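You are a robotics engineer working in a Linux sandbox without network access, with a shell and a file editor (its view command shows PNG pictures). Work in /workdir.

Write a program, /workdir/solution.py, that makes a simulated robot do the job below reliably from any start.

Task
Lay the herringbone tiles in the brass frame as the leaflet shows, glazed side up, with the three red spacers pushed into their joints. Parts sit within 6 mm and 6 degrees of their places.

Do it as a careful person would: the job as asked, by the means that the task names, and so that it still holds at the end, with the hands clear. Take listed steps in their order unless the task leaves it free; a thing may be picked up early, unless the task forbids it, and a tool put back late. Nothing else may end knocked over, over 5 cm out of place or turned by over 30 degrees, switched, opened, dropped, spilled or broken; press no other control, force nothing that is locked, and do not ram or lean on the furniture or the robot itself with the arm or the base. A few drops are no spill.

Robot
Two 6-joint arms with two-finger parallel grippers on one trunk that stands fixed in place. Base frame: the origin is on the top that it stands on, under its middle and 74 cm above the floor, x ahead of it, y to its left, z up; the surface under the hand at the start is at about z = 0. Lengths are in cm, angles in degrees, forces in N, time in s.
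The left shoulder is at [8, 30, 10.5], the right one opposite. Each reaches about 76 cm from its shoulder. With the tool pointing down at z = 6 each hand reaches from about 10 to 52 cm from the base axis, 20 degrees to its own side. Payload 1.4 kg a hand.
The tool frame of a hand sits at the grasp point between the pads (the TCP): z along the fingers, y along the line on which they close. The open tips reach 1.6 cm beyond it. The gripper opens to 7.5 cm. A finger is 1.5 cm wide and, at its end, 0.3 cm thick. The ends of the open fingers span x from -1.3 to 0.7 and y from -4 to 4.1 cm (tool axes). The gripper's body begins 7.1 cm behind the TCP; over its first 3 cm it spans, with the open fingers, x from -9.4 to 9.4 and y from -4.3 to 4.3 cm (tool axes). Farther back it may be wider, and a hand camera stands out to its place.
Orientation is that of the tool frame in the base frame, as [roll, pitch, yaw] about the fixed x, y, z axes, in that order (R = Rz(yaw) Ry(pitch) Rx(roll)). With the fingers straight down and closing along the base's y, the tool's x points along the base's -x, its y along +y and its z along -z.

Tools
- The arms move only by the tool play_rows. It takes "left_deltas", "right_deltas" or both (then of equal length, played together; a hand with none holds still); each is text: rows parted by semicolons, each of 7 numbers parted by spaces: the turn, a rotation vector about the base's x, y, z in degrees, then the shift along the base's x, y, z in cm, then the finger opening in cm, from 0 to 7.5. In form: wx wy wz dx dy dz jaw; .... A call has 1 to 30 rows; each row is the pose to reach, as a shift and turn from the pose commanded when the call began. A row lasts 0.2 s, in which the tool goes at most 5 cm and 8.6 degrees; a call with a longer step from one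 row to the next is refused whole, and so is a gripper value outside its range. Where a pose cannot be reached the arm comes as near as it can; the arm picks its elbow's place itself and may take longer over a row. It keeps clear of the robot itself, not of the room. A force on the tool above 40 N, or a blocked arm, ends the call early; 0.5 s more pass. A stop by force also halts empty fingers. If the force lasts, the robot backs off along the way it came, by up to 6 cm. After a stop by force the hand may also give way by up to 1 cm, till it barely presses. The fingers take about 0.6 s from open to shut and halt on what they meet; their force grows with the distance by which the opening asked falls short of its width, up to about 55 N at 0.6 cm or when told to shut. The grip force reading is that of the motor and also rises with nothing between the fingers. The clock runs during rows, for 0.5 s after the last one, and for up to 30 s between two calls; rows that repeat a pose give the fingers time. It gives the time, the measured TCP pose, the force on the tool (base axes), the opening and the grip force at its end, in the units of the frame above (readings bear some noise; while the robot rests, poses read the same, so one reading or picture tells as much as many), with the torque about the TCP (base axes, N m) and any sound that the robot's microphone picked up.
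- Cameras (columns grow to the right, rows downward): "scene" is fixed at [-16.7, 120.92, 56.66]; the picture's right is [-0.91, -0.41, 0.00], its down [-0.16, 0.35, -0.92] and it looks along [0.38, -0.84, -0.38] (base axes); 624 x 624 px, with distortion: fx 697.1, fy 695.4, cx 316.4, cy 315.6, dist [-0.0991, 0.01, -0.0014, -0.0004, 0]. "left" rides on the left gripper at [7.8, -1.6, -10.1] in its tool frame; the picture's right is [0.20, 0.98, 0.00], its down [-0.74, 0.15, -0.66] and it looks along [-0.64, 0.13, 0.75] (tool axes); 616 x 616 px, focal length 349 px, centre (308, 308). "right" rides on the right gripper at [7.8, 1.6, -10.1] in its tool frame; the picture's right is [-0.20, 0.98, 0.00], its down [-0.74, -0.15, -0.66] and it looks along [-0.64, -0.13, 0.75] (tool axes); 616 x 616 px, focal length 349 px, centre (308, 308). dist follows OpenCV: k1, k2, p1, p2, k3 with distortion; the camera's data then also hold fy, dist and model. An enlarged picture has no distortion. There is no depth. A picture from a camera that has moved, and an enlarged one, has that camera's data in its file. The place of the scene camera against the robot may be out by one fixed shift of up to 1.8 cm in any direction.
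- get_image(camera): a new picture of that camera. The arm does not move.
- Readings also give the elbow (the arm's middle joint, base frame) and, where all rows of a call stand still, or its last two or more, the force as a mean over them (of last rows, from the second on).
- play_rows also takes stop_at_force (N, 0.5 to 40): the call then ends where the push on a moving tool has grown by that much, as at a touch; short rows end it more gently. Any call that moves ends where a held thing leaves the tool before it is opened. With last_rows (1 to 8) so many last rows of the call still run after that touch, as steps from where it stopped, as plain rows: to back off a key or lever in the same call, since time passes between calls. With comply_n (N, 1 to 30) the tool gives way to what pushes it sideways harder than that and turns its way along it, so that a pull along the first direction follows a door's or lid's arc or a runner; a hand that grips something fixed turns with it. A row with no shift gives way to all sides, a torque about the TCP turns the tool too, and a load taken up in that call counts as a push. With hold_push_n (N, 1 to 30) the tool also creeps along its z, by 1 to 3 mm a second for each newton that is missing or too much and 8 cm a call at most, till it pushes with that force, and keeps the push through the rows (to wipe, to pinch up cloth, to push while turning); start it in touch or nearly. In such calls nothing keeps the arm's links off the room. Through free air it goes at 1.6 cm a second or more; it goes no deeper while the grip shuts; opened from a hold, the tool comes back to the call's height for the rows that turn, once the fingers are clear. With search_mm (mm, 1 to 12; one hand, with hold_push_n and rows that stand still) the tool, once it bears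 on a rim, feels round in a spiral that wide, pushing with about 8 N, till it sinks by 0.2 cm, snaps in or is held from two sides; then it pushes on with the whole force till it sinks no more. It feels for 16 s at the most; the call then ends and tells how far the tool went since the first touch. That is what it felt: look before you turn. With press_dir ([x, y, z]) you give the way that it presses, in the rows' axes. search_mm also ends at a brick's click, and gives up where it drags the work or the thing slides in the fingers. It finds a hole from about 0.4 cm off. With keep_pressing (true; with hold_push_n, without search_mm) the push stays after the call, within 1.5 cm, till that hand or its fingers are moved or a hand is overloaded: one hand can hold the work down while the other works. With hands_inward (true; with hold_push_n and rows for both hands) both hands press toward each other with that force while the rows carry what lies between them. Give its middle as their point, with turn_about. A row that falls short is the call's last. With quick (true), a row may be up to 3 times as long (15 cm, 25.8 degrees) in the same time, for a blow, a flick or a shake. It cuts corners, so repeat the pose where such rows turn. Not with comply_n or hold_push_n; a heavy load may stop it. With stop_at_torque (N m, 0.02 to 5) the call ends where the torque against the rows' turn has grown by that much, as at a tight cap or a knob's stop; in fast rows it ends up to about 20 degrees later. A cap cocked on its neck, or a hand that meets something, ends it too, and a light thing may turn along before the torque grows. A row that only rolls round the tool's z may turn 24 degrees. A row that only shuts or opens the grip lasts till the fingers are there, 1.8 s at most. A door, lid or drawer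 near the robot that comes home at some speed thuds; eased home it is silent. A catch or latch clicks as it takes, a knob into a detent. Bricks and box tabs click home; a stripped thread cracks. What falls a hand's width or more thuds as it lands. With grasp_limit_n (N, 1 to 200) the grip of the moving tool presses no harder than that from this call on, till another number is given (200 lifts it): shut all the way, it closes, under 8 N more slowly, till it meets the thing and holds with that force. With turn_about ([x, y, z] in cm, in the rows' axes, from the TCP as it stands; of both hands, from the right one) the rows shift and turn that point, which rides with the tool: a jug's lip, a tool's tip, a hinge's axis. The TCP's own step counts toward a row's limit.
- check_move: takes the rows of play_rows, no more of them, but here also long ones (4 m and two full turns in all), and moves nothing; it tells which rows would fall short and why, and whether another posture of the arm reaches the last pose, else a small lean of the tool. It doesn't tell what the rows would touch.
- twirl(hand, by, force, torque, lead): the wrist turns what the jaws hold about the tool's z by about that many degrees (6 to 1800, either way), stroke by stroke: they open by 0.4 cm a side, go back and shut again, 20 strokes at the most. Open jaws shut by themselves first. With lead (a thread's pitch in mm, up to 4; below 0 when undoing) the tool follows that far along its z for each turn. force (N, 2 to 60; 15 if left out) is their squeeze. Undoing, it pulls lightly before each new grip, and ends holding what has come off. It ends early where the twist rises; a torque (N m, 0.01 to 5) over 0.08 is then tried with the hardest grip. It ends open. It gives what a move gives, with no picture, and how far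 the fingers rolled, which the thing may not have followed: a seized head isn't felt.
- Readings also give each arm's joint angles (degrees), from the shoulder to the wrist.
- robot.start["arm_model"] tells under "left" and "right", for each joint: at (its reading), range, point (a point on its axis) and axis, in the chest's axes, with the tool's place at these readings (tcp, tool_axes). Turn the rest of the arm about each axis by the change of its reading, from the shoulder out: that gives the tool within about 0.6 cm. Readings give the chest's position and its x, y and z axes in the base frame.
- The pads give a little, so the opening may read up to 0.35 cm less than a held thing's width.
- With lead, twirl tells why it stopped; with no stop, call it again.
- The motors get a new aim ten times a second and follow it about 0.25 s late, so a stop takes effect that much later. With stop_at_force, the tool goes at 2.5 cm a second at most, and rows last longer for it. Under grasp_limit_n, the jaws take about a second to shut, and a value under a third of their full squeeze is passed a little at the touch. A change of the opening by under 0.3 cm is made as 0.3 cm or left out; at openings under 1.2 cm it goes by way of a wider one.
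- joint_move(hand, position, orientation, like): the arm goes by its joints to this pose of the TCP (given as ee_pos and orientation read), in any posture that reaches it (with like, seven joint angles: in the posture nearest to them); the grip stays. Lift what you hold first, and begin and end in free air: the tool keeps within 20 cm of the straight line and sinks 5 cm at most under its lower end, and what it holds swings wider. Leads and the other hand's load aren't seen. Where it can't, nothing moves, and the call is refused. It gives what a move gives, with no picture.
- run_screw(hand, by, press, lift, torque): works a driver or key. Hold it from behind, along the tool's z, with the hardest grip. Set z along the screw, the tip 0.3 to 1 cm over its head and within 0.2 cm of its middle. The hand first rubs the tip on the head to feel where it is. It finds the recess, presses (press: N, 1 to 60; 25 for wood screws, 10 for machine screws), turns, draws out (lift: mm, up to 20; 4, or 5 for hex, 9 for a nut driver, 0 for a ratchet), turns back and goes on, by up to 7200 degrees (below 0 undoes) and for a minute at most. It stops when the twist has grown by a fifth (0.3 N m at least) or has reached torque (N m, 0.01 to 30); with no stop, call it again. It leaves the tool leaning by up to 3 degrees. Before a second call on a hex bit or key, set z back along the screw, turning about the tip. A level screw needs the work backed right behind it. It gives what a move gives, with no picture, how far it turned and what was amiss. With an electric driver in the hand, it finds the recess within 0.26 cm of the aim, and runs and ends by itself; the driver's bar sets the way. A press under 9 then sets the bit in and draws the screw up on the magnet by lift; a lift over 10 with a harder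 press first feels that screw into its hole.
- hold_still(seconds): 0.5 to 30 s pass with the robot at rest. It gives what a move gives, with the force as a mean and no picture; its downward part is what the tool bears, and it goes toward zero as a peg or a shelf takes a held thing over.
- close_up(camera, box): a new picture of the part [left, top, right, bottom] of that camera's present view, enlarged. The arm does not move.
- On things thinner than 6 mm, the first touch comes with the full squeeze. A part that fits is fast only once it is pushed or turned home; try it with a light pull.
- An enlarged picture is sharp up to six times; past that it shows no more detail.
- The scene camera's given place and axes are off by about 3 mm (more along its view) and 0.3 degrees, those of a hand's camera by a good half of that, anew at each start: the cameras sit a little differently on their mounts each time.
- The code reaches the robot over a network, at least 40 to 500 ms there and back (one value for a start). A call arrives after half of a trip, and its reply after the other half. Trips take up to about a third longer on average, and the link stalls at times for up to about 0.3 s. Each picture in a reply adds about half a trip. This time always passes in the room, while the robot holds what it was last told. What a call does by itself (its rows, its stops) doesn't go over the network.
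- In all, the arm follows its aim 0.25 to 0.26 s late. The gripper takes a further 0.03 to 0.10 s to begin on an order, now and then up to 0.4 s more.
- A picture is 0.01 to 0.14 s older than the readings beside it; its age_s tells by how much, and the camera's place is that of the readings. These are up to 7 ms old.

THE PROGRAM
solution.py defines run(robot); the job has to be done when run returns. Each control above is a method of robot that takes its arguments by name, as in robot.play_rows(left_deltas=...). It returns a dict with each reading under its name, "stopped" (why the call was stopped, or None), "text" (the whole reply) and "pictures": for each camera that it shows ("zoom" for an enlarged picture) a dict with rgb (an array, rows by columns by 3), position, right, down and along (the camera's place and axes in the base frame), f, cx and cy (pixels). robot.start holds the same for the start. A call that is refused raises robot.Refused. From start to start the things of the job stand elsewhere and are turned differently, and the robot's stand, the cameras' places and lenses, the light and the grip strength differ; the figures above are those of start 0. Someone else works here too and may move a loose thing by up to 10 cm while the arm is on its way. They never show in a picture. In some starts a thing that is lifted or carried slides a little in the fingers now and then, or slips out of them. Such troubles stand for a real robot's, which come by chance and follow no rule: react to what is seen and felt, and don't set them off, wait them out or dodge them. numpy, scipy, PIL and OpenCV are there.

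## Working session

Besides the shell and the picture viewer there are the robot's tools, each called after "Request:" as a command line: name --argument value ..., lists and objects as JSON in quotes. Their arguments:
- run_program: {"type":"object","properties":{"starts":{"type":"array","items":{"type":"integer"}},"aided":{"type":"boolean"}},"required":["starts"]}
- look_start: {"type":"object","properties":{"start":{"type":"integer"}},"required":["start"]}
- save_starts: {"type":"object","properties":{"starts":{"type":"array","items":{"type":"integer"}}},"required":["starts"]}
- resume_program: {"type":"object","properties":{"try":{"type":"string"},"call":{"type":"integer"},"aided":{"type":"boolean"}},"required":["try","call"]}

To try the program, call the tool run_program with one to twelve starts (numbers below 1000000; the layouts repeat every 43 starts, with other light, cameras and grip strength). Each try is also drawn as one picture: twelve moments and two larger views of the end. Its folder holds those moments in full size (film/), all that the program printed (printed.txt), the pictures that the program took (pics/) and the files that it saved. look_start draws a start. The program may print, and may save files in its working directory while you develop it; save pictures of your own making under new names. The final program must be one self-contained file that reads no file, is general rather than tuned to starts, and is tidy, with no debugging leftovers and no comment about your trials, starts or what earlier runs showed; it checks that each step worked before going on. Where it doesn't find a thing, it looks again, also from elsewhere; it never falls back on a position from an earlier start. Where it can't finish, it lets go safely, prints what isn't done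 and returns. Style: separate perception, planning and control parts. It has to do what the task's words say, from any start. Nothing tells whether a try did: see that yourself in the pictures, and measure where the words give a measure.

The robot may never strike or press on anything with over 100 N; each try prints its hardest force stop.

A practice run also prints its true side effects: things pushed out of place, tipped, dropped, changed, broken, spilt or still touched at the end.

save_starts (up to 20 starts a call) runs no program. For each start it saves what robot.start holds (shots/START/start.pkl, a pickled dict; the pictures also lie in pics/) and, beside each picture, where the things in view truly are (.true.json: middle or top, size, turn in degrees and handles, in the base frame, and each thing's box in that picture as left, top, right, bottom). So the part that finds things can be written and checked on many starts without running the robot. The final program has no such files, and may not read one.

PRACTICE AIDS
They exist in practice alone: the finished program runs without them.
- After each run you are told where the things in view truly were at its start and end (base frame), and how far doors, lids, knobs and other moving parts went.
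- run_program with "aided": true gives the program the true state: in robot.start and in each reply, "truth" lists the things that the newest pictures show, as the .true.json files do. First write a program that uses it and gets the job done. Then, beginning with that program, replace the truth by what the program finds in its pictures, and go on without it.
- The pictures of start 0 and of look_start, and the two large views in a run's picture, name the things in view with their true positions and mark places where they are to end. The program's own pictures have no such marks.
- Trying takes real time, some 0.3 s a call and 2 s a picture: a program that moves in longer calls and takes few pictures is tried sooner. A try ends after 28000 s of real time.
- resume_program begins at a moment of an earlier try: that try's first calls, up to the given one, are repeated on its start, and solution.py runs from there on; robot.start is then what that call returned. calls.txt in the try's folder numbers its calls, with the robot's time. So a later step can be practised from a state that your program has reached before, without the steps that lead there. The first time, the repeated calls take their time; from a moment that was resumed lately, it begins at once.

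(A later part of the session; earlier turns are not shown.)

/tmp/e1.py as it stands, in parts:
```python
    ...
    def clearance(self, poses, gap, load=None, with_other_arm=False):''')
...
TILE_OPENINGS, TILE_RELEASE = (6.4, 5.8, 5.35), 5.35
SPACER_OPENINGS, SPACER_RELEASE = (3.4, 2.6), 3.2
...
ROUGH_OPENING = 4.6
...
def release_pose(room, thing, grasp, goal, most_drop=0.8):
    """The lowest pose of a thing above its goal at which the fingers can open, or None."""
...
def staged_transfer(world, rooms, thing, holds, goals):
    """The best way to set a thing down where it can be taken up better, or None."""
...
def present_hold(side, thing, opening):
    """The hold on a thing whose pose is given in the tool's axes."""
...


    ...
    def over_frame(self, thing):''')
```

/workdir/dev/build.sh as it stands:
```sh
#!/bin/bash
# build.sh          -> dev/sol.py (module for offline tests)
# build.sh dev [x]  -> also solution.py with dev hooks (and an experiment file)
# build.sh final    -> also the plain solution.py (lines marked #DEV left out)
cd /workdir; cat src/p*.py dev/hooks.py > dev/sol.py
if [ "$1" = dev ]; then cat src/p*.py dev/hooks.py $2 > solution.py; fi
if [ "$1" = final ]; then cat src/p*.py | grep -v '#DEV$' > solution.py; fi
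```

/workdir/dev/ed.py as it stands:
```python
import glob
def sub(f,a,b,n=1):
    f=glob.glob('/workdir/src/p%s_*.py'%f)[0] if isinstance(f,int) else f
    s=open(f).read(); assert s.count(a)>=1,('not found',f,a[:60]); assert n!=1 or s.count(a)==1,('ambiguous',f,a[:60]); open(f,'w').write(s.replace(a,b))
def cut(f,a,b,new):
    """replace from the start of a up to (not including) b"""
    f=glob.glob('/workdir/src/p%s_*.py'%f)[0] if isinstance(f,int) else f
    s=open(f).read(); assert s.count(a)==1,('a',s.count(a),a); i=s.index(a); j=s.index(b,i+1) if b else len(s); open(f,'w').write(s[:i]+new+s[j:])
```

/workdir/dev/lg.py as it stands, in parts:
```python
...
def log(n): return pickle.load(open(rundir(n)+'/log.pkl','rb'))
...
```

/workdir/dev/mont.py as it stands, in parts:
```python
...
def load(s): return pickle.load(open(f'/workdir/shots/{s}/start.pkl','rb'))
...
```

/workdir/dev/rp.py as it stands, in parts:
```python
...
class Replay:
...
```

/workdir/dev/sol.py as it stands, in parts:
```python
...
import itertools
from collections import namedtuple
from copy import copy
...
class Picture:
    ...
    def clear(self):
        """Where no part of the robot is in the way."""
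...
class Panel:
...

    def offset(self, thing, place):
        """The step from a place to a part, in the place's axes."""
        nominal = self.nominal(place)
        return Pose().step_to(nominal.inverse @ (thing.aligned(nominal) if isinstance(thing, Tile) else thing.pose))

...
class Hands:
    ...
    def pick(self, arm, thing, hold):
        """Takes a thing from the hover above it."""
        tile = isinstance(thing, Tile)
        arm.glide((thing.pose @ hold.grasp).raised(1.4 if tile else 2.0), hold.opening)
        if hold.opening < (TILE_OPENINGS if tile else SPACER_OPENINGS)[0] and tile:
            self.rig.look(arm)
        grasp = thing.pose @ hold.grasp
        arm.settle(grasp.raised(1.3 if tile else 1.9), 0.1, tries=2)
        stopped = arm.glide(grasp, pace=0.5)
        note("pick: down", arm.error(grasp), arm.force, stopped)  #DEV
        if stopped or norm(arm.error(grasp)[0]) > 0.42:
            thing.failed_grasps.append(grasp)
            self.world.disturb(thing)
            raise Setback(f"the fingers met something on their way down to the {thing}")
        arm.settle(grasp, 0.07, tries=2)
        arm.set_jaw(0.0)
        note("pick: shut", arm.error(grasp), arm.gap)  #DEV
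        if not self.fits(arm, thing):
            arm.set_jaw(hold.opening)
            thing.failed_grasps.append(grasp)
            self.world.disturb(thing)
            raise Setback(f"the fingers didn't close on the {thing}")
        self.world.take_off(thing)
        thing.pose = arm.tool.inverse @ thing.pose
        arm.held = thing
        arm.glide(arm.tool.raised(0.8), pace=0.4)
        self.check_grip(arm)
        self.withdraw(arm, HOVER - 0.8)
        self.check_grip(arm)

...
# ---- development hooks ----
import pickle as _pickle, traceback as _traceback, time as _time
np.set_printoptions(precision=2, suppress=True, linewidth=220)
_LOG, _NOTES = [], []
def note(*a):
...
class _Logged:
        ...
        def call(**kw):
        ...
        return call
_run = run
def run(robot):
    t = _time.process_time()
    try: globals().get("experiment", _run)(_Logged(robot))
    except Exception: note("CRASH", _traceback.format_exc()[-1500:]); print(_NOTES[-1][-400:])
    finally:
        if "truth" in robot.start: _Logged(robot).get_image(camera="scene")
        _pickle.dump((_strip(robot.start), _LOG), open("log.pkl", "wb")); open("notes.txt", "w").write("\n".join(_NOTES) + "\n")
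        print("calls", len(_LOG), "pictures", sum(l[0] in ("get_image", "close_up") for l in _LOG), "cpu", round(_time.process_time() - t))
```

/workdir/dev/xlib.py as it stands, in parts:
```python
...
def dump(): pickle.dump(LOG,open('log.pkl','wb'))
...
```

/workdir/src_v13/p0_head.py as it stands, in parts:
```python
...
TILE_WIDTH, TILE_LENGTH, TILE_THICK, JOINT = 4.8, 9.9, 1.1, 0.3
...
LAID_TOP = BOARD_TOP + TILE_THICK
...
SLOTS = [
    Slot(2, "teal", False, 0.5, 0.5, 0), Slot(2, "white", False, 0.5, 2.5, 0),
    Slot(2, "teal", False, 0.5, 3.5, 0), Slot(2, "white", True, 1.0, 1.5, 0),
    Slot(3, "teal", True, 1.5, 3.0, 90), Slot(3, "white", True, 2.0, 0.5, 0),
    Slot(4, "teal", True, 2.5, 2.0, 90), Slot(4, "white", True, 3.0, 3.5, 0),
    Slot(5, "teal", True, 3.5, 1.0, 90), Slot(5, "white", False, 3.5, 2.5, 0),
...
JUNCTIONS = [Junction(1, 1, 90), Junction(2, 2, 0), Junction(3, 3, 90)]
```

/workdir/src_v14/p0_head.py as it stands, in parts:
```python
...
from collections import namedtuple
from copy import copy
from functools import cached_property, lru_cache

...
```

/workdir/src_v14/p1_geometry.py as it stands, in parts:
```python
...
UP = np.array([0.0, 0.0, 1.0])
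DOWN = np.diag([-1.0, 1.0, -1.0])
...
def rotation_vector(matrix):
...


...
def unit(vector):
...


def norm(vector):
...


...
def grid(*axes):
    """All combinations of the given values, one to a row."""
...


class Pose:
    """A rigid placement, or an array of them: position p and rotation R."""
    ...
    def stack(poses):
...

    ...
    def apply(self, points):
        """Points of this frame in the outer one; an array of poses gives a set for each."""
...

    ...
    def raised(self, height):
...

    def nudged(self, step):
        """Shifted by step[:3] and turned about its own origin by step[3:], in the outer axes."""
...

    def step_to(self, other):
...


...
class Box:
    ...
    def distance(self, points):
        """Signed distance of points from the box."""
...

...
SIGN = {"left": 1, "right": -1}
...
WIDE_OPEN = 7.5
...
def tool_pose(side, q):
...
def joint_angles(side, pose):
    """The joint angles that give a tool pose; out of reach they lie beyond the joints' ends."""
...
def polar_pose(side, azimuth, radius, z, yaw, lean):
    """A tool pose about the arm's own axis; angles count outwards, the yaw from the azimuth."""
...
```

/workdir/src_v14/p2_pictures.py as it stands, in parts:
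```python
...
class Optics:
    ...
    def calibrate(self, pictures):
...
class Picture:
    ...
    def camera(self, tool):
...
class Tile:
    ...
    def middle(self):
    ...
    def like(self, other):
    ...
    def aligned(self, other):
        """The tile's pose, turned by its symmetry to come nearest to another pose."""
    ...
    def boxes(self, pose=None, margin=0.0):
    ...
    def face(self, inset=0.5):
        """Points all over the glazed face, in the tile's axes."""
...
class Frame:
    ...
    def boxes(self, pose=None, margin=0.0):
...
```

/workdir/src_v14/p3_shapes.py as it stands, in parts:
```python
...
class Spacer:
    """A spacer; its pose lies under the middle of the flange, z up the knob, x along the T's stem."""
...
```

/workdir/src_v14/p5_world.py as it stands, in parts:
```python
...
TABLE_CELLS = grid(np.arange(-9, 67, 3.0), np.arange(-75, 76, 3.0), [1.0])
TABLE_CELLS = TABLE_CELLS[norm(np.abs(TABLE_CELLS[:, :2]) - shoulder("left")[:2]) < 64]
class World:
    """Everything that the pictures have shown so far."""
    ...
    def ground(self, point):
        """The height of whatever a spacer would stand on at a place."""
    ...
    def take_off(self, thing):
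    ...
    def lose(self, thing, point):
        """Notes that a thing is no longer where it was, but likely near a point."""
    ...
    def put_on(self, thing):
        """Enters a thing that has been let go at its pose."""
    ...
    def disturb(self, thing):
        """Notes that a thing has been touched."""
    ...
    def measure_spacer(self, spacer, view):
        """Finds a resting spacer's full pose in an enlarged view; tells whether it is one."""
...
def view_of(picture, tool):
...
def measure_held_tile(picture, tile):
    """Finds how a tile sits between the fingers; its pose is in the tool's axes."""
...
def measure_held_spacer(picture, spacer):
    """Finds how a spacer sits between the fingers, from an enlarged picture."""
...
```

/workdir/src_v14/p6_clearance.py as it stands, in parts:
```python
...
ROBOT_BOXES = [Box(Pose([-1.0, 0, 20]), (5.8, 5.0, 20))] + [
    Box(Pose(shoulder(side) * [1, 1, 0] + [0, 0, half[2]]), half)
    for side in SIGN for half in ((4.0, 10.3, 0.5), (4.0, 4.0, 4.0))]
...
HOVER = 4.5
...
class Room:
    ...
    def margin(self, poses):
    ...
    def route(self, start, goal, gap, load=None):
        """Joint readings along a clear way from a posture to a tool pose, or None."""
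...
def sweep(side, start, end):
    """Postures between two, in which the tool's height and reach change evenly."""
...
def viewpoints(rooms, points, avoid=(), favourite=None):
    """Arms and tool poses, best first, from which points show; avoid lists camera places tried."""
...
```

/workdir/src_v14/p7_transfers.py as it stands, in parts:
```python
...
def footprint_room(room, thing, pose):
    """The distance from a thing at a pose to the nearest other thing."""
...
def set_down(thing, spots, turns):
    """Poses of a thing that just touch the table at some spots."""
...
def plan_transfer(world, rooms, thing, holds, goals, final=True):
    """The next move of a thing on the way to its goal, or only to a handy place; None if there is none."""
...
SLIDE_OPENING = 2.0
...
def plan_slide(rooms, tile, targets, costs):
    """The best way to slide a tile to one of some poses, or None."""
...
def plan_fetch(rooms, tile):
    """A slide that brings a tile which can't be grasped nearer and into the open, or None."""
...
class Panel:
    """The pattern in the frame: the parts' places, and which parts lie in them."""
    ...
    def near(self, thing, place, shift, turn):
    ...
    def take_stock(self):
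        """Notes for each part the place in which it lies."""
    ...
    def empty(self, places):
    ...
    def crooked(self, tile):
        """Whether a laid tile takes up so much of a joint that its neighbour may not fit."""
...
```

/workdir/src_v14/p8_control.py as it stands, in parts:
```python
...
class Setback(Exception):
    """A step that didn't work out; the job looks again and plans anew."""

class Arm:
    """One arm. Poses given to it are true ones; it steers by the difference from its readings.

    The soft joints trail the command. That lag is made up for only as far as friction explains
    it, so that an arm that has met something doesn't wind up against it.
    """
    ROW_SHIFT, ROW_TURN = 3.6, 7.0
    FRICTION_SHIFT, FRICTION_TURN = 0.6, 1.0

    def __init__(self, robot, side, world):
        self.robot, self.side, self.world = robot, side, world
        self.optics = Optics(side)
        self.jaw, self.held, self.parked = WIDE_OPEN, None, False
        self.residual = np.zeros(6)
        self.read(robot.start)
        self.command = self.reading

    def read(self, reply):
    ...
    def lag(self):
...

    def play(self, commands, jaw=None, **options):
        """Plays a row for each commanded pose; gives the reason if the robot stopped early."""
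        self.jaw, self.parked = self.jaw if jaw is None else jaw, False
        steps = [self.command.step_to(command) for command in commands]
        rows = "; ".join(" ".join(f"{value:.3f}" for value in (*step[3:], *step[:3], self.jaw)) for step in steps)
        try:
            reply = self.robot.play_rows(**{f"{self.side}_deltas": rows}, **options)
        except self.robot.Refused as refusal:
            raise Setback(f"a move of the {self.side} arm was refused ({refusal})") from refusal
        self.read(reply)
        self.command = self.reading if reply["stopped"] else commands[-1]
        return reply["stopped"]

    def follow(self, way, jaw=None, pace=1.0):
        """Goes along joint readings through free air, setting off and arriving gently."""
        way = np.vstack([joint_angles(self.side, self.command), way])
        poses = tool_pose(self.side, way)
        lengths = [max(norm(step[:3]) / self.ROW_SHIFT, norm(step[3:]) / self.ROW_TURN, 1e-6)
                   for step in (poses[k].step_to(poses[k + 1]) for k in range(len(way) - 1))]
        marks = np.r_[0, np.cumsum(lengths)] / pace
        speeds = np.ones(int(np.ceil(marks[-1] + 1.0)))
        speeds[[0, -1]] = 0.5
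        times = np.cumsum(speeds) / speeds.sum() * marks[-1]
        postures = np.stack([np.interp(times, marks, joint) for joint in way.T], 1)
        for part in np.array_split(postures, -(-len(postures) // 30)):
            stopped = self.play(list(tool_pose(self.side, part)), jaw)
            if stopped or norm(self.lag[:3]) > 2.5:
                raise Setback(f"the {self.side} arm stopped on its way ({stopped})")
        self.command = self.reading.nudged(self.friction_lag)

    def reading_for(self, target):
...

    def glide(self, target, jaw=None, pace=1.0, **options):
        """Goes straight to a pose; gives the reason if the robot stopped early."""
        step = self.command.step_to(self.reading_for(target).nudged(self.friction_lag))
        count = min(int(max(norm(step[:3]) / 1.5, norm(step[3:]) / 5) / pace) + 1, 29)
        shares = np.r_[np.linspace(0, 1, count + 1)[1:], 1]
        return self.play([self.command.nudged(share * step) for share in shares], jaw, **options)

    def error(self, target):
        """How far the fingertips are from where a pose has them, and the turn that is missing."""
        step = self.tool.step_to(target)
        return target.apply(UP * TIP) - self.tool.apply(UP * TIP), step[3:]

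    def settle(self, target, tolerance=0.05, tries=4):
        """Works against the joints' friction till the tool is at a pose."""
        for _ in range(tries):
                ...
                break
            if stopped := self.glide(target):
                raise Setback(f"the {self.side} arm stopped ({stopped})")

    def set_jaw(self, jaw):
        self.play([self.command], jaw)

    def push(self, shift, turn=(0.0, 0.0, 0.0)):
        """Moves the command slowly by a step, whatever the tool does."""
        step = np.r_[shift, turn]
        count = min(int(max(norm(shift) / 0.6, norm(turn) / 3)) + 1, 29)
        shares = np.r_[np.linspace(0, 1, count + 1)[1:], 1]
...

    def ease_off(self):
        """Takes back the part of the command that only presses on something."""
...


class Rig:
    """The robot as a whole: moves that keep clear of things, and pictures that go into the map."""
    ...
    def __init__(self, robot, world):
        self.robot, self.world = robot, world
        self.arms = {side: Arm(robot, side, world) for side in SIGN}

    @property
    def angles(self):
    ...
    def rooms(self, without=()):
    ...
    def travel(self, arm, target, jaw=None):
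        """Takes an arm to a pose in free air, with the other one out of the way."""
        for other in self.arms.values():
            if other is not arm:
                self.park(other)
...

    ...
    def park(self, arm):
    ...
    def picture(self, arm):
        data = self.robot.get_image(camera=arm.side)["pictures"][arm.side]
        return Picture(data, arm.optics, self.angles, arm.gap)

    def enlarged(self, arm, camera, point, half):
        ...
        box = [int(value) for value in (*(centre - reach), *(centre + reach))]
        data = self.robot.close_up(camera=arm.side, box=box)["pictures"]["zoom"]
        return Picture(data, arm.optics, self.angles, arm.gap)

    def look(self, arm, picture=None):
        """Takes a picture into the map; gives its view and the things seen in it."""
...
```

```bash
cd /workdir/dev; export PYTHONPATH=/workdir/dev; python /tmp/e1.py; cat > /tmp/e2.py <<'EOF'
from ed import *
sub(8,"        self.jaw, self.held, self.parked = WIDE_OPEN, None, False\n","        self.jaw, self.held, self.hold, self.parked = WIDE_OPEN, None, None, False\n")
cut(8,"    def play(self, commands","    def follow(self",'''    def play(self, commands, jaw=None, **options):
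        """Plays a row for each commanded pose; it is a setback if the robot stops early."""
        self.jaw, self.parked = self.jaw if jaw is None else jaw, False
        steps = [self.command.step_to(command) for command in commands]
        rows = "; ".join(" ".join(f"{value:.3f}" for value in (*step[3:], *step[:3], self.jaw)) for step in steps)
        reply = call(self.robot, "play_rows", **{f"{self.side}_deltas": rows}, **options)
        self.read(reply)
        stopped = reply["stopped"] or next((key for key in reply if "out of reach" in key), None)
        self.command = self.reading if stopped else commands[-1]
        if stopped:
            raise Setback(f"the {self.side} arm stopped ({stopped})")

''')
sub(8,'''class Arm:
''','''def call(robot, control, **arguments):
    try:
        return getattr(robot, control)(**arguments)
    except robot.Refused as refusal:
        raise Setback(f"{control} was refused ({refusal})") from refusal


class Arm:
''')
cut(8,"        for part in np.array_split(postures","        self.command = self.reading.nudged(self.friction_lag)",'''        for part in np.array_split(postures, -(-len(postures) // self.MOST_ROWS)):
            self.play(list(tool_pose(self.side, part)), jaw)
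            if norm(self.lag[:3]) > 2.5:
                raise Setback(f"the {self.side} arm is held up on its way")
''')
sub(8,"    ROW_SHIFT, ROW_TURN = 3.6, 7.0\n","    ROW_SHIFT, ROW_TURN, MOST_ROWS = 3.6, 7.0, 24\n")
cut(8,"    def glide(self","    def error(self",'''    def ramp(self, step, count, jaw=None):
        """Moves the command by a step in some rows, and waits a row for the tool."""
        shares = np.r_[np.linspace(0, 1, min(int(count) + 1, self.MOST_ROWS) + 1)[1:], 1]
        self.play([self.command.nudged(share * step) for share in shares], jaw)

    def glide(self, target, jaw=None, pace=1.0):
        """Goes straight to a pose."""
        step = self.command.step_to(self.reading_for(target).nudged(self.friction_lag))
        self.ramp(step, max(norm(step[:3]) / 1.5, norm(step[3:]) / 5) / pace, jaw)

''')
cut(8,"            if stopped := self.glide(target):","    def ease_off(self):",'''            self.glide(target)

    def set_jaw(self, jaw, **options):
        self.play([self.command], jaw, **options)

    def push(self, shift, turn=(0.0, 0.0, 0.0)):
        """Moves the command slowly by a step, whatever the tool does."""
        self.ramp(np.r_[shift, turn], max(norm(shift) / 0.6, norm(turn) / 3))

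''')
sub(8,'''        self.arms = {side: Arm(robot, side, world) for side in SIGN}
''','''        self.arms = {side: Arm(robot, side, world) for side in SIGN}
        self.aim = None
''')
sub(8,'''out of the way."""
        for other''','''out of the way."""
        self.aim = (arm.side, target)
        for other''')
sub(8,'''self.robot.get_image(camera=arm.side)["pictures"]''','''call(self.robot, "get_image", camera=arm.side)["pictures"]''')
sub(8,'''self.robot.close_up(camera=arm.side, box=box)["pictures"]''','''call(self.robot, "close_up", camera=arm.side, box=box)["pictures"]''')
EOF
python /tmp/e2.py
cat > ../src/p9_hands.py <<'EOF'

# ======================================================================================
# Control: taking, setting down and pushing things
# ======================================================================================

class Hands:
    """The handling steps; each checks its outcome and raises a Setback if it has failed."""
    SLIDE_PRESS = 0.55
    FULL_GRIP, LIGHT_GRIP = 200, 8
    # A tile drops between fingers that are barely open, which keeps it from drifting sideways.
    GUIDING = TILE_WIDTH + 0.18
    # Where to feel for the joint, about the spot at which the pictures have it.
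    PECKS = [(0, 0), (0.14, 0.14), (-0.14, -0.14), (0.14, -0.14), (-0.14, 0.14),
             (0.28, 0), (-0.28, 0), (0, 0.28), (0, -0.28)]

    def __init__(self, rig):
        self.rig, self.world = rig, rig.world

    def inspect(self, arm, thing):
        """Measures a resting thing from where the arm is; tells whether it showed well enough."""
        view, seen = self.rig.look(arm)
        if isinstance(thing, Tile) or thing not in seen:
            return thing in seen
        enlarged = self.rig.enlarged(arm, view.camera, thing.middle, 2.9)
        return self.world.measure_spacer(thing, view_of(enlarged, view.tool))

    def withdraw(self, arm, height=HOVER):
        """Goes straight up, or as far as the joints allow."""
        room = self.rig.room(arm.side)
        rise = next((rise for rise in (height, height * 0.7) if room.margin(arm.tool.raised(rise)) > 1), height * 0.4)
        arm.glide(arm.tool.raised(rise))

    def pick(self, arm, thing, hold):
        """Takes a thing from the hover above it."""
        tile, rough = isinstance(thing, Tile), hold.opening == ROUGH_OPENING
        above = 1.3 if tile else 2.6 if rough else 1.9
        arm.glide((thing.pose @ hold.grasp).raised(above + 0.1), hold.opening)
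        if tile and hold.opening < TILE_OPENINGS[0]:
            self.rig.look(arm)
        grasp = thing.pose @ hold.grasp
        arm.settle(grasp.raised(above), 0.1, tries=2)
        self.world.disturb(thing)
        arm.glide(grasp, pace=0.5)
        arm.settle(grasp, 0.07, tries=2)
        note("pick: down", arm.error(grasp), arm.force)  #DEV
        if norm(arm.error(grasp)[0]) > 0.25:
            raise Setback(f"the fingers met something on their way down to the {thing}")
        arm.set_jaw(0.0, grasp_limit_n=self.LIGHT_GRIP if rough else self.FULL_GRIP)
        note("pick: shut", arm.error(grasp), arm.gap)  #DEV
        if not self.fits(arm.gap, thing, hold):
            arm.set_jaw(hold.opening)
            raise Setback(f"the fingers didn't close on the {thing}")
        self.world.take_off(thing)
        thing.pose = arm.tool.inverse @ grasp @ hold.grasp.inverse
        thing.measured = True
        arm.held, arm.hold = thing, hold
        arm.glide(arm.tool.raised(0.8), pace=0.4)
        self.check_grip(arm)
        self.withdraw(arm, HOVER - 0.8)
        self.check_grip(arm)

    @staticmethod
    def fits(gap, thing, hold):
        """Whether the opening of the shut fingers is that of a good grip on a thing."""
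        if hold.opening == ROUGH_OPENING:
            return 0.9 < gap < 3.4
        width = TILE_WIDTH if isinstance(thing, Tile) else 2 * Spacer.KNOB
        return width - 0.42 < gap < width + 0.15

    def check_grip(self, arm):
        if not self.fits(arm.gap, arm.held, arm.hold):
            raise Setback(f"the {arm.held} has slipped in the fingers")

    def look_holding(self, arm):
        """Measures the held thing and the surroundings; tells whether the thing showed."""
        self.check_grip(arm)
        picture, thing = self.rig.picture(arm), arm.held
        if isinstance(thing, Tile):
            measured = measure_held_tile(picture, thing)
        else:
            measured = measure_held_spacer(self.rig.enlarged(arm, picture.camera(Pose()), thing.middle, 2.6), thing)
        self.rig.look(arm, picture)
        note("held", measured, thing.pose.p, rotation_vector(thing.pose.R @ DOWN), "residual", arm.residual)  #DEV
        return measured

    def let_go(self, arm, *openings):
        arm.ease_off()
        thing = arm.held
        arm.held, thing.pose, thing.measured = None, arm.tool @ thing.pose, False
        self.world.put_on(thing)
        for opening in openings:
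            arm.set_jaw(opening)
        arm.glide(arm.tool.raised(1.0), pace=0.5)
        self.withdraw(arm, HOVER - 1.0)

    def abandon(self, arm):
        """Opens the fingers after the held thing has got away from them."""
        self.world.lose(arm.held, arm.tool.p)
        arm.held = None
        arm.set_jaw(TILE_RELEASE)

    def carry(self, arm, target):
        self.rig.travel(arm, (target @ arm.held.pose.inverse).raised(HOVER))
        self.check_grip(arm)

    def set_aside(self, arm, target):
        """Sets the held thing down on the table."""
        thing, tile = arm.held, isinstance(arm.held, Tile)
        self.carry(arm, target)
        self.look_holding(arm)
        room = self.rig.room(arm.side)
        if not tile:
            target = set_down(thing, target.p * [1, 1, 0], arm.tool.R @ thing.pose.R)
        tool = target @ thing.pose.inverse
        opening = TILE_OPENINGS[1] if tile else max(arm.hold.opening, SPACER_OPENINGS[0])
        spare = room.clearance(Pose.stack([tool]), opening)[0]
        if footprint_room(room, thing, target) < 0.6 or room.margin(tool) < 1 or spare < -0.6:
            raise Setback(f"there is no room for the {thing} at the chosen place")
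        tool = tool.raised(max(-spare - 0.1, 0))
        arm.glide(tool.raised(0.8))
        arm.glide(tool, pace=0.4)
        self.check_grip(arm)
        self.let_go(arm, opening)

    def lower_and_leave(self, arm):
        """Sets the held thing down on whatever lies under it."""
        points = (arm.tool @ arm.held.pose).apply(arm.held.hull)
        arm.glide(arm.tool.raised(0.1 - (points[:, 2] - self.world.ground(points)).min()), pace=0.5)
        self.let_go(arm, arm.gap + 1.0)

    def slide(self, arm, tile, touch, goal):
        """Slides a tile under the fingertips, from the hover above it; goal gives its aim.

        The soft arm winds up by about a centimetre before the tile follows, so it goes by sight.
        """
        def missing():
            return tile.aligned(goal()).step_to(goal()) * [1, 1, 0, 0, 0, 1]

        arm.glide((tile.pose @ touch).raised(0.9), SLIDE_OPENING)
        if tile not in self.rig.look(arm)[1]:
            raise Setback(f"the {tile} doesn't show under the fingers")
        arm.settle((tile.pose @ touch).raised(0.5), 0.15, tries=2)
        arm.glide(tile.pose @ touch, pace=0.5)
        arm.push(-UP * self.SLIDE_PRESS)
        note("slide: down", arm.error(tile.pose @ touch), arm.lag[:3], arm.force)  #DEV
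        slack = unit(missing()[:3]) * 0.4
        for _ in range(12):
            step = missing()
            note("slide", step, arm.lag[:3], arm.force, tile.pose.p)  #DEV
            if (norm(step[:2]) < 0.07 and abs(step[5]) < 0.9) or norm(arm.lag[:2]) > 2.5:
                break
            grip = arm.tool.inverse @ tile.pose
            move = arm.tool.step_to(tile.pose.nudged(step) @ grip.inverse)
            arm.push(move[:3] + slack, move[3:])
            slack = 0
            tile.pose = tile.pose.nudged(tile.pose.step_to(arm.tool @ grip) * [1, 1, 0, 0, 0, 1])
            self.world.disturb(tile)
            if tile not in self.rig.look(arm)[1]:
                break
        arm.push(-arm.lag[:3] * [0.8, 0.8, 0], -0.8 * arm.lag[3:])
        arm.ease_off()
        self.withdraw(arm)
        self.world.disturb(tile)

    def lay(self, arm, target, goal):
        """Lowers the held tile into its place; goal gives that place as the map has it."""
        tile = arm.held
        self.carry(arm, target)

        def aim():
            """The tool's pose for letting go, and the height of the tile's face at that."""
            if not self.look_holding(arm):
                raise Setback(f"the {tile} doesn't show between the fingers")
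            room = self.rig.room(arm.side)
            release = release_pose(room, tile, tile.pose.inverse, goal(), most_drop=1.0)
            if release is None or room.margin(release @ tile.pose.inverse) < 1:
                raise Setback(f"the {tile} can't be laid as it is held")
            return release @ tile.pose.inverse, release.p[2]

        def align(level, tolerance):
            """Brings the tile over its place at a level; tells whether it got down that far."""
            for _ in range(4):
                tool, release = aim()
                pose = tool.raised(max(level - release, 0))
                shift, turn = arm.error(pose)
                note("lay: align", round(level, 2), shift, turn, arm.lag[:3])  #DEV
                if shift[2] < -0.3 and arm.lag[2] < -0.55:
                    return False
                if norm(shift[:2]) < tolerance and abs(turn[2]) < 8 * tolerance and abs(shift[2]) < 0.15:
                    break
                arm.settle(pose, tolerance / 2, tries=3)
            return True

        over, inside = LAID_TOP + TILE_THICK + 0.35, LAID_TOP + 0.25
        for _ in range(2):
            tool, release = aim()
            arm.glide(tool.raised(over - release))
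            align(over, 0.09)
            arm.glide(arm.tool.raised(max(inside, release) - (arm.tool @ tile.pose).p[2]), pace=0.3)
            if align(inside, 0.08):
                break
            self.withdraw(arm, 2.5)
        else:
            raise Setback(f"the {tile} doesn't go down into its place")
        if release < inside:
            arm.glide(arm.tool.raised(release - inside), pace=0.3)
        self.let_go(arm, self.GUIDING, TILE_RELEASE)

    def insert(self, arm, target, goal):
        """Feels the held spacer's blades into their joint and pushes them home."""
        spacer, above = arm.held, Spacer.BLADE + 0.25
        self.carry(arm, target)

        def aim(offset=(0, 0)):
            if not (self.look_holding(arm) and spacer.turn_known):
                raise Setback("the spacer doesn't show between the fingers")
            tool = goal() @ Pose([*offset, 0]) @ spacer.pose.inverse
            room = self.rig.room(arm.side)
            if room.margin(tool) < 1 or room.clearance(Pose.stack([tool]), SPACER_RELEASE)[0] < -0.2:
                raise Setback("the spacer can't be put in as it is held")
            return tool

        tool = aim()
        arm.glide(tool.raised(above + 0.8))
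        for offset in self.PECKS:
            arm.glide(tool.raised(above), pace=0.5)
            for _ in range(4):
                tool = aim(offset)
                shift, turn = arm.error(tool.raised(above))
                note("insert: above", offset, shift, turn)  #DEV
                arm.settle(tool.raised(above), 0.04)
                if norm(shift[:2]) < 0.1 and norm(turn) < 1.5:
                    break
            for height in (0.6, 0.25, -0.3):
                arm.glide(tool.raised(height), pace=0.3)
                note("insert: down", height, arm.error(tool), arm.force, arm.lag[:3])  #DEV
            if arm.error(tool)[0][2] > -0.5:
                break
            arm.ease_off()
        else:
            raise Setback("the spacer doesn't find its joint")
        self.press_home(arm, tool)
        if self.look_holding(arm) and (arm.tool @ spacer.pose).p[2] > LAID_TOP + 0.3:
            raise Setback("the spacer doesn't go all the way into its joint")
        self.let_go(arm, SPACER_RELEASE)

    @staticmethod
    def press_home(arm, tool):
        """Presses down firmly, and harder while the tool stays above a pose."""
        for _ in range(9):
            arm.push(-UP * 0.5)
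            note("insert: press", arm.error(tool), arm.force, arm.lag[:3])  #DEV
            seated = arm.error(tool)[0][2] > -0.12
            if -arm.lag[2] > (1.7 if seated else 4.0) or arm.force[2] > 26:
                break
        arm.ease_off()
EOF
cat > ../src/pa_job.py <<'EOF'

# ======================================================================================
# The job
# ======================================================================================

# Azimuth, radius, height, yaw, lean and finger opening of the survey's viewpoints.
SURVEY = [(0, 29, 16, 0, 0, WIDE_OPEN), (-20, 24, 22, -30, 20, 0.3), (-40, 24, 22, -30, 20, 0.3),
          (-80, 14, 19, 30, 20, 0.3), (-100, 10, 16, -30, 20, 0.3), (-30, 12, 13, 0, 0, 0.3),
          (0, 14, 19, 30, 20, WIDE_OPEN), (20, 24, 22, 0, 20, WIDE_OPEN), (40, 18, 22, 0, 20, WIDE_OPEN),
          (*Rig.PARK, 0.3)]


class Scout:
    """Looking: the first survey, a closer look at a thing, and the search for missing ones."""

    def __init__(self, rig, hands):
        self.rig, self.hands, self.world = rig, hands, rig.world
        self.surveys = 0

    def survey(self):
        """Maps the table from a round of viewpoints; a later round looks from a little aside."""
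        def visit(arm, stop):
            with suppress(Setback):
                arm.follow(sweep(arm.side, arm.q, joint_angles(arm.side, polar_pose(arm.side, *stop[:5]))), stop[5])

        aside = np.array([8, 0, 1, 12, 0, 0]) * (0, 1, -1)[self.surveys % 3]
        stops = [SURVEY[0]] + [stop + aside for stop in SURVEY[1:-1]] + [SURVEY[-1]]
        if not self.surveys:
            for stop in (stops[0], stops[-1]):
                visit(self.rig.arms["right"], stop)
        self.surveys += 1
        pictures = []
        for arm in self.rig.arms.values():
            for stop in stops:
                visit(arm, stop)
                pictures.append(self.rig.picture(arm))
            arm.optics.calibrate(pictures[-len(stops):])
            arm.parked = True
        if not self.world.survey(pictures):
            raise Setback("the brass frame doesn't show")

    def go_to_view(self, points, eyes):
        """Takes an arm to where it sees some points, away from the camera places in eyes."""
        favourite = next((side for side, arm in self.rig.arms.items() if not arm.parked), None)
        for side, pose in itertools.islice(viewpoints(self.rig.rooms(), points, eyes, favourite), 4):
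            arm = self.rig.arms[side]
            if self.rig.room(side).route(arm.q, pose, WIDE_OPEN) is not None:
                eyes.append((pose @ arm.optics.mount).p)
                self.rig.travel(arm, pose, WIDE_OPEN)
                return arm
        return None

    def look_at(self, thing):
        """Measures a thing from up to a few viewpoints; it leaves the map if that fails."""
        eyes = []
        while len(eyes) < 3 and thing in self.world.things:
            points = (thing.pose.apply(thing.face(0)) if isinstance(thing, Tile)
                      else thing.middle + grid(*[[-1.3, 1.3]] * 3))
            arm = self.go_to_view(points, eyes)
            if arm is None:
                break
            if self.hands.inspect(arm, thing):
                return
        if thing in self.world.things:
            self.world.lose(thing, thing.middle)
            self.world.decoys += [thing.middle] * isinstance(thing, Spacer)
        raise Setback(f"the {thing} doesn't show where it was")

    def check(self, arm, thing):
        """Measures a thing, if possible from where an arm is."""
        if not self.hands.inspect(arm, thing):
            self.look_at(thing)

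    def search(self, reach=np.inf):
        """Looks at one more part of the table, near the last loss; tells whether one was left."""
        world = self.world
        for box in world.fixtures + ROBOT_BOXES:
            world.unseen &= box.distance(TABLE_CELLS) > 1.5
        start = world.frame.pose.p if world.lost_at is None else world.lost_at
        left = np.flatnonzero(world.unseen & (norm((TABLE_CELLS - start)[:, :2]) < reach))
        if not len(left):
            return False
        cells = TABLE_CELLS[left]
        around = norm(cells[:, None] - cells) < 7
        chosen = around[np.argmin(norm(cells - start) - 0.7 * around.sum(1))]
        world.unseen[left[chosen]] = False
        if arm := self.go_to_view(cells[chosen], []):
            self.rig.look(arm)
        note("search", cells[chosen].mean(0), arm and arm.side, world.unseen.sum())  #DEV
        return True

    def review(self, things):
        """Measures the parts of the panel anew."""
        eyes, unseen = [], list(things)
        while len(eyes) < 2 and (arm := self.go_to_view(np.array([thing.middle for thing in things]), eyes)):
            seen = self.rig.look(arm)[1]
            unseen = [thing for thing in unseen if thing not in seen
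                      or (isinstance(thing, Spacer) and not self.hands.inspect(arm, thing))]
            if not unseen:
                break
        for thing in unseen:
            self.look_at(thing)


class Job:
    """Decides from the map what is to be done next, till the panel is complete."""
    MOST_STEPS, MOST_SETBACKS, MOST_SURVEYS, MOST_SEARCHES, MOST_NUDGES = 300, 45, 3, 3, 5

    def __init__(self, robot):
        self.world = World()
        self.rig = Rig(robot, self.world)
        self.hands = Hands(self.rig)
        self.scout = Scout(self.rig, self.hands)
        self.panel = Panel(self.world)
        self.nudges = dict.fromkeys(SLOTS, 0)
        self.searches, self.reviewed, self.trouble = 1, False, None

    def run(self):
        setbacks = 0
        for _ in range(self.MOST_STEPS):
            self.rig.aim = None
            try:
                if not self.step():
                    break
            except Setback as setback:
                note("SETBACK", setback)  #DEV
                self.trouble, self.reviewed, setbacks = setback, False, setbacks + 1
                self.world.failures += [self.rig.aim] if self.rig.aim else []
                self.recover()
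                if setbacks > self.MOST_SETBACKS:
                    break
        self.stand_clear()
        print(self.report())

    def step(self):
        """Does the next thing that the panel needs; tells whether there was anything to do."""
        world, panel = self.world, self.panel
        if not world.surveyed:
            if self.scout.surveys >= self.MOST_SURVEYS:
                return False
            self.scout.survey()
            return True
        panel.take_stock()
        places, reviewed, self.reviewed = panel.empty(SLOTS + JUNCTIONS), self.reviewed, False
        if holding := [arm for arm in self.rig.arms.values() if arm.held]:
            self.put_away(holding[0])
        elif panel.missing() and world.lost_at is not None and self.scout.search(reach=15):
            pass
        elif nudge := self.next_nudge(places):
            self.nudge(*nudge)
        elif places:
            return self.fill(places[0])
        elif not reviewed:
            self.scout.review([thing for thing in world.things if thing not in self.loose()])
            self.reviewed = True
        else:
            return False
        return True

    def recover(self):
        """Gets the hands off the table after a setback, and notes what has left their grip."""
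        for arm in self.rig.arms.values():
            with suppress(Setback):
                arm.ease_off()
            with suppress(Setback):
                if arm.held:
                    arm.set_jaw(0.0)
                if arm.held and not self.hands.fits(arm.gap, arm.held, arm.hold):
                    self.hands.abandon(arm)
            with suppress(Setback):
                if arm.tool.p[2] < 7:
                    self.hands.withdraw(arm)

    def stand_clear(self):
        """Empties the hands and takes them away from the work."""
        for arm in self.rig.arms.values():
            with suppress(Setback):
                if arm.held:
                    self.put_away(arm)
            with suppress(Setback):
                if arm.held:
                    self.hands.lower_and_leave(arm)
        for arm in self.rig.arms.values():
            with suppress(Setback):
                self.rig.park(arm)

    def report(self):
        if not self.world.surveyed:
            return "Not done: the brass frame wasn't found, so nothing is laid."
        self.panel.take_stock()
        gaps = [f"the {place.colour if isinstance(place, Slot) else 'spacer'}{' tile' * isinstance(place, Slot)}"
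                f" at row {place.row}, column {place.column}" for place in self.panel.empty(SLOTS + JUNCTIONS)]
        if not gaps:
            return "Done: the ten tiles are laid and the three spacers are in their joints."
        return f"Not done: {'; '.join(gaps)}. Last trouble: {self.trouble}."

    def next_nudge(self, places):
        """A tile that lies crooked, has just missed its place or is in the next part's way; and its place."""
        panel = self.panel
        wanted = [(tile, tile.slot) for tile in self.world.tiles if tile.slot and panel.crooked(tile)]
        for place in places[:1]:
            wanted += [(tile, place) for tile in self.world.tiles if not tile.slot and panel.near(tile, place, 2.0, 15)]
            wanted += [(tile, tile.slot) for tile in panel.hindrances(place)]
        return next(((tile, slot) for tile, slot in wanted if self.nudges[slot] < self.MOST_NUDGES), None)

    def nudge(self, tile, slot):
        self.nudges[slot] += 1
        goal = min(self.panel.goals(slot), key=lambda goal: norm(tile.pose.step_to(goal)[3:]))
        target = tile.pose.nudged(tile.pose.step_to(goal) * [1, 1, 0, 0, 0, 1])
        slide = plan_slide(self.rig.rooms([tile]), tile, [target], [0.0])
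        note("NUDGE", tile, self.panel.offset(tile, slot), tile.pose.step_to(goal), slide and slide.cost)  #DEV
        if slide:
            self.slide(tile, slide, lambda: self.panel.goal(slot))
        note("nudged", self.panel.offset(tile, slot))  #DEV

    def slide(self, tile, slide, goal):
        arm, before = self.rig.arms[slide.side], tile.pose
        self.rig.travel(arm, (tile.pose @ slide.touch).raised(HOVER), WIDE_OPEN)
        if not self.hands.inspect(arm, tile):
            self.scout.look_at(tile)
            self.rig.travel(arm, (tile.pose @ slide.touch).raised(HOVER), WIDE_OPEN)
        if norm(tile.pose.p - before.p) < 1.0:
            self.hands.slide(arm, tile, slide.touch, goal)
            self.scout.check(arm, tile)

    def loose(self):
        return [thing for thing in self.world.things if not (thing.slot if isinstance(thing, Tile) else thing.junction)]

    def place_for(self, thing):
        """The first empty place that a thing would suit."""
        places = [slot for slot in SLOTS if thing.like(slot)] if isinstance(thing, Tile) else JUNCTIONS
        return (self.panel.empty(places) or places)[0]

    def fill(self, place):
        """Makes one move towards filling a place, clearing the frame of stray things first."""
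        suited = [thing for thing in self.loose() if self.place_for(thing) == place]
        if strays := [thing for thing in self.loose() if self.panel.over_frame(thing)]:
            stray = max(strays, key=lambda thing: thing.middle[2])
            self.advance(stray, stray in suited and len(strays) == 1)
        elif suited:
            self.advance(min(suited, key=self.effort), True)
        elif not self.scout.search():
            self.trouble = f"not found: {', '.join(self.panel.missing())}"
            self.world.unseen[:], self.world.decoys = True, []
            self.searches += 1
        return self.searches <= self.MOST_SEARCHES

    def effort(self, thing):
        """How hard it looks to bring a thing to its place."""
        doubt = 9 / thing.sightings + 10 * len(self.resting_on(thing))
        if isinstance(thing, Spacer) and not thing.measured:
            return doubt + 8 + norm(thing.middle - self.world.frame.pose.p) / 10
        plan = self.plan(thing, True)
        return doubt + (plan.cost if plan else 40)

    def resting_on(self, thing):
        """The loose things that lie on a tile or lean on it."""
        if isinstance(thing, Spacer):
            return []
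        gaps = {other: thing.boxes()[0].distance(other.pose.apply(other.hull)).min()
                for other in self.loose() if other is not thing}
        return [other for other, gap in gaps.items()
                if (gap < 0.15 and other.pose.p[2] > thing.pose.p[2] + 0.25 if isinstance(other, Tile)
                    else gap < (0.15 if other.measured else 0.6))]

    def plan(self, thing, final):
        goals = self.panel.goals(self.place_for(thing))
        return plan_transfer(self.world, self.rig.rooms([thing]), thing, self.rig.angles, goals, final)

    def advance(self, thing, final, helped=()):
        """Makes one move of a thing, or of another one that hinders it."""
        if isinstance(thing, Spacer) and not thing.measured:
            self.scout.look_at(thing)
        elif burdens := [other for other in self.resting_on(thing) if other not in helped]:
            self.advance(burdens[0], False, (*helped, thing))
        elif plan := self.plan(thing, final):
            self.transfer(thing, plan, final)
        elif isinstance(thing, Tile) and (slide := plan_fetch(self.rig.rooms([thing]), thing)):
            note("FETCH", thing, thing.pose.p, slide.target.p, slide.cost)  #DEV
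            self.slide(thing, slide, lambda: slide.target)
        elif others := [other for other in self.loose() if other is not thing and other not in helped
                        and norm(other.middle - thing.middle) < 14]:
            self.advance(min(others, key=lambda other: norm(other.middle - thing.middle)), False, (*helped, thing))
        else:
            self.scout.look_at(thing)
            raise Setback(f"there is no way to take the {thing}")

    def transfer(self, thing, plan, final):
        """Takes a thing up, after a last look from above it, and carries out the plan for it."""
        for _ in range(4):
            arm, burdens = self.rig.arms[plan.hold.side], self.resting_on(thing)
            self.rig.travel(arm, (thing.pose @ plan.hold.grasp).raised(HOVER), WIDE_OPEN)
            self.scout.check(arm, thing)
            if len(self.resting_on(thing)) > len(burdens) or not (plan := self.plan(thing, final)):
                return
            note("plan", thing, thing.pose.p, round(thing.pose.tilt), plan.hold.side, plan.hold[2:], plan.final, plan.target.p, round(plan.cost, 1))  #DEV
            shift, turn = arm.error((thing.pose @ plan.hold.grasp).raised(HOVER))
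            if plan.hold.side == arm.side and norm(shift) < 2.5 and norm(turn) < 16:
                break
        else:
            raise Setback(f"the {thing} couldn't be approached")
        place = self.place_for(thing)
        self.hands.pick(arm, thing, plan.hold)
        if plan.final:
            fit = self.hands.lay if isinstance(thing, Tile) else self.hands.insert
            fit(arm, plan.target, lambda: min(self.panel.goals(place), key=lambda goal: norm(goal.step_to(plan.target)[3:])))
        else:
            self.hands.set_aside(arm, plan.target)
        self.scout.check(arm, thing)
        note("PLACED" if plan.final else "STAGED", thing, self.panel.offset(thing, place) if plan.final else (thing.pose.p, thing.pose.tilt))  #DEV

    def put_away(self, arm):
        """Sets down a thing that is still in the hand after a setback."""
        thing = arm.held
        self.hands.look_holding(arm)
        holds = [arm.hold._replace(grasp=thing.pose.inverse) if arm.hold.opening == ROUGH_OPENING
                 else present_hold(arm.side, thing, arm.hold.opening)]
        plan = staged_transfer(self.world, self.rig.rooms(), thing, holds, self.panel.goals(self.place_for(thing)))
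        if plan:
            self.hands.set_aside(arm, plan.target)
        else:
            self.hands.lower_and_leave(arm)
        self.scout.check(arm, thing)
        note("PUT AWAY", thing, thing.pose.p, thing.pose.tilt)  #DEV


def run(robot):
    Job(robot).run()
EOF
python - <<'EOF'
from ed import *
sub(0,"from copy import copy\n","from contextlib import suppress\nfrom copy import copy\n")
EOF
grep -n "measured" ../src/p2_pictures.py ../src/p5_world.py | head -20
```

```text
../src/p5_world.py:76:            thing.measured = False
../src/p5_world.py:299:        spacer.pose, spacer.measured, spacer.turn_known = pose, True, len(sight.mark) > 10
../src/p5_world.py:371:    spacer.pose, spacer.measured, spacer.turn_known = pose, True, len(sight.mark) > 10
```

```bash
cd /workdir/dev; export PYTHONPATH=/workdir/dev; python - <<'EOF'
from ed import *
sub(9,"        self.world.disturb(thing)\n        arm.glide(grasp, pace=0.5)","        arm.glide(grasp, pace=0.5)")
sub(9,'''> 0.25:
            raise Setback(f"the fingers met''','''> 0.25:
            self.world.disturb(thing)
            raise Setback(f"the fingers met''')
sub(9,'''            arm.set_jaw(hold.opening)
            raise''','''            arm.set_jaw(hold.opening)
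            self.world.disturb(thing)
            raise''')
sub(9,'''        thing.pose = arm.tool.inverse @ grasp @ hold.grasp.inverse
        thing.measured = True
''','''        thing.pose = arm.tool.inverse @ thing.pose
''')
sub(9,"arm.held, thing.pose, thing.measured = None, arm.tool @ thing.pose, False","arm.held, thing.pose = None, arm.tool @ thing.pose")
A='/workdir/src/pa_job.py'
sub(A,"self.nudges = dict.fromkeys(SLOTS, 0)","self.nudges = Counter()")
sub(0,"from collections import namedtuple","from collections import Counter, namedtuple")
sub(A,'''            fit(arm, plan.target, lambda: min(self.panel.goals(place), key=lambda goal: norm(goal.step_to(plan.target)[3:])))
''','''            fit(arm, plan.target, lambda: self.panel.goal_like(place, plan.target))
            del self.nudges[place]
''')
sub(A,"goal = min(self.panel.goals(slot), key=lambda goal: norm(tile.pose.step_to(goal)[3:]))","goal = self.panel.goal_like(slot, tile.pose)")
sub(7,'''    def offset(self, thing, place):''','''    def goal_like(self, place, pose):
        """The one of a place's equal goals that is turned most like a pose."""
        return min(self.goals(place), key=lambda goal: norm(goal.step_to(pose)[3:]))

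    def offset(self, thing, place):''')
sub(A,'''        for arm in self.rig.arms.values():
            with suppress(Setback):
                arm.ease_off()
''','''        for arm in [arm for arm in self.rig.arms.values() if not arm.parked]:
            with suppress(Setback):
                arm.ease_off()
''')
s=open('hooks.py').read()
s=s.replace('''_run = run
''','''class _Pickler(_pickle.Pickler):
    def persistent_id(self, obj):
        if isinstance(obj, type) and globals().get(obj.__name__) is obj and obj.__module__ == Job.__module__: return obj.__name__
        if isinstance(obj, _Logged): return "robot"
_SNAPS, _step = [], Job.step
def _snap_step(self):
    if isinstance(self.rig.robot, _Logged):
        f = _io.BytesIO(); _Pickler(f).dump(self); _SNAPS.append((len(_LOG), _zlib.compress(f.getvalue(), 1)))
    note("STEP", len(_SNAPS) - 1)
    return _step(self)
Job.step = _snap_step
_run = run
''').replace("import pickle as _pickle,","import io as _io, zlib as _zlib, pickle as _pickle,").replace('''open("notes.txt", "w")''','''_pickle.dump(_SNAPS, open("snaps.pkl", "wb")); open("notes.txt", "w")''')
s=s.replace('''"cpu", round(_time.process_time() - t))''','''"cpu", round(_time.process_time() - t), "setbacks", sum("SETBACK" in n for n in _NOTES), "nudges", sum("NUDGE" in n for n in _NOTES))''')
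open('hooks.py','w').write(s)
s=open('rp.py').read()
s+='''
import io, zlib
def snapshot(run, step):
    """The job as it was at a step, with a replaying robot set to that moment."""
    r = Replay(run); k, blob = pickle.load(open(r.dir + '/snaps.pkl', 'rb'))[step]
    class U(pickle.Unpickler):
        def persistent_load(self, name): return r if name == 'robot' else getattr(sol, name)
    job = U(io.BytesIO(zlib.decompress(blob))).load(); r.k = k
    sol._LOG[:] = r.log[:k]; sol._NOTES.clear()
    return job, r
def resume(run, step, stop=None, verbose=True):
    job, r = snapshot(run, step); r.stop = stop; sol.VERBOSE = verbose
    try: job.step()
    except End as e: print('replay:', e, 'at call', r.k)
    except Setback as e: print('setback', e, 'at call', r.k)
    return job, r
'''
open('rp.py','w').write(s)
EOF
./build.sh dev; python -c "import sol"; python -m pyflakes sol.py 2>/dev/null | head; cat synth.py | head -50; cat lg.py | head -30
```

```text
from ds import *
import time
def world(st):
    T=things(st); w=World(); g={t['name']:t for t in T}
    c=g.get('thinset carton'); l=g.get('leaflet')
    if c: fx,fy=c['centre'][0]-32,c['centre'][1]-46
    elif l: fx,fy=35,round((l['centre'][1]+7)/5)*5
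    else: fx,fy=35,25
    fy={1:25,2:25}.get(st,fy)
    w.frame=Frame(flat_pose(fx,fy,0,0)); w.belief.add(w.frame,spread(.1,.1))
    def put(p,B): w.fixtures+=[Box(p@b.pose,b.half) for b in B]
    put(flat_pose(fx+13.8,fy+25.6,0,0),RACK_BOXES)
    if l: put(flat_pose(*l['centre'][:2],0,l['yaw']+90)@Pose([-9.65,0,0]),LEAFLET_BOXES)
    if c: put(flat_pose(*c['centre'][:2],0,8)@Pose([-5.5,0,0]),CARTON_BOXES)
    for t in T:
        if t['name'].endswith(' tile'):
            b=Tile(t['name'].split()[1],t['name'].startswith('long'),flat_pose(*t['centre'][:2],1.1,t['yaw'])); w.belief.add(b,spread(.1,.1))
        if 'spacer' in t['name']:
            R=about_z(t['yaw'])@about_y(-t['tilt'] if t['tilt']>3 else 0.)
            s=Spacer(Pose(np.array(t['centre'])-R[:,2]*.6,R)); s.measured=s.turn_known=True
            low=s.pose.apply(np.vstack(Spacer.BODY))[:,2].min()
            if t['centre'][2]<1.3: s.pose=s.pose.raised(-low)
            w.spacers.append(s)
    corners=np.vstack([b.corners for b in w.obstacles(w.spacers)]+[np.zeros((1,3))]); w.table=cv2.convexHull(corners[:,:2].astype(np.float32))
    return w
PARKQ={s:joint_angles(s,polar_pose(s,*Rig.PARK)) for s in SIGN}
def rooms(w,th): return {s:Room(s,w,PARKQ,[th]) for s in SIGN}
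def slot_goals(w,slot):
    g=w.frame.pose@cell_pose(slot.row,slot.column,LAID_TOP,slot.yaw)
    return [g@Pose(R=about_z(float(y))) for y in range(0,360,180 if slot.long else 90)]
if __name__=='__main__':
  import sys
  for st in range(*map(int,sys.argv[1:3])):
    w=world(st); out=[]; t0=time.time(); sp=w.spacers; w.spacers=[]
    for slot in SLOTS:
        C=[t for t in w.tiles if not t.slot and (t.colour,t.long)==(slot.colour,slot.long)]
        if not C: continue
        G=slot_goals(w,slot); th=min(C,key=lambda t:norm(t.pose.p-G[0].p)); s=''
        for k in range(4):
            R=rooms(w,th); H=find_holds(R,th,th.pose); tr=plan_transfer(w,R,th,H,G)
            if tr is None: s+='NONE(%s %s y%.0f h%d)'%(th,th.pose.p[:2].round(),th.pose.yaw,len(H)); th.pose=G[0]; break
            s+='%s%d'%(tr.hold.side[0],tr.hold.lean); th.pose=flat_pose(*tr.target.p[:2],LAID_TOP if tr.final else 1.1,tr.target.yaw)
            if tr.final: break
        th.slot=slot; out.append(s)
    w.spacers=sp
    for th,j in zip(sp,JUNCTIONS):
        G=[w.frame.pose@cell_pose(j.row,j.column,LAID_TOP,j.yaw)]; s='S%d:'%th.pose.tilt
        if th.pose.p[2]>1.5: th.pose=G[0]; continue
        for k in range(4):
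            R=rooms(w,th); H=find_holds(R,th,th.pose); tr=plan_transfer(w,R,th,H,G)
import pickle,numpy as np,cv2,sys,glob
sys.path.insert(0,'/workdir/dev')
from kin import *
np.set_printoptions(precision=2,suppress=True,linewidth=200)
def log(n): return pickle.load(open(rundir(n)+'/log.pkl','rb'))
def mont(ims,cols=3,size=None,out='/workdir/dev/m.png',labels=None):
    ims=[np.ascontiguousarray(i) for i in ims]
    if size: ims=[cv2.resize(i,(size,size),interpolation=cv2.INTER_AREA) for i in ims]
    if labels:
        for i,l in zip(ims,labels): cv2.putText(i,str(l),(5,22),0,.7,(255,0,255),2)
    while len(ims)%cols: ims.append(np.zeros_like(ims[0]))
    cv2.imwrite(out,np.vstack([np.hstack(ims[i:i+cols]) for i in range(0,len(ims),cols)])[:,:,::-1])
def rundir(n): return n if isinstance(n,str) else f'/workdir/runs/{n[0]:03d}_start{n[1]}' if isinstance(n,tuple) else glob.glob(f'/workdir/runs/{n:03d}_*')[0]
def pics(n):
    P=[l for l in log(n) if l['kind']=='pic']
    F=[f for f in sorted(glob.glob(rundir(n)+'/pics/*.png'),key=lambda f:int(f.split('/')[-1].split('_')[0])) if not f.split('/')[-1].startswith('000')]
    for l,f in zip(P,F):
        if 'rgb' not in l['pic']: l['pic']['rgb']=cv2.imread(f)[:,:,::-1].copy()
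    return PTraceback (most recent call last):
  File "<string>", line 1, in <module>
    import sol
  File "/workdir/dev/sol.py", line 12, in <module>
    import cv2
ModuleNotFoundError: No module named 'cv2'
```

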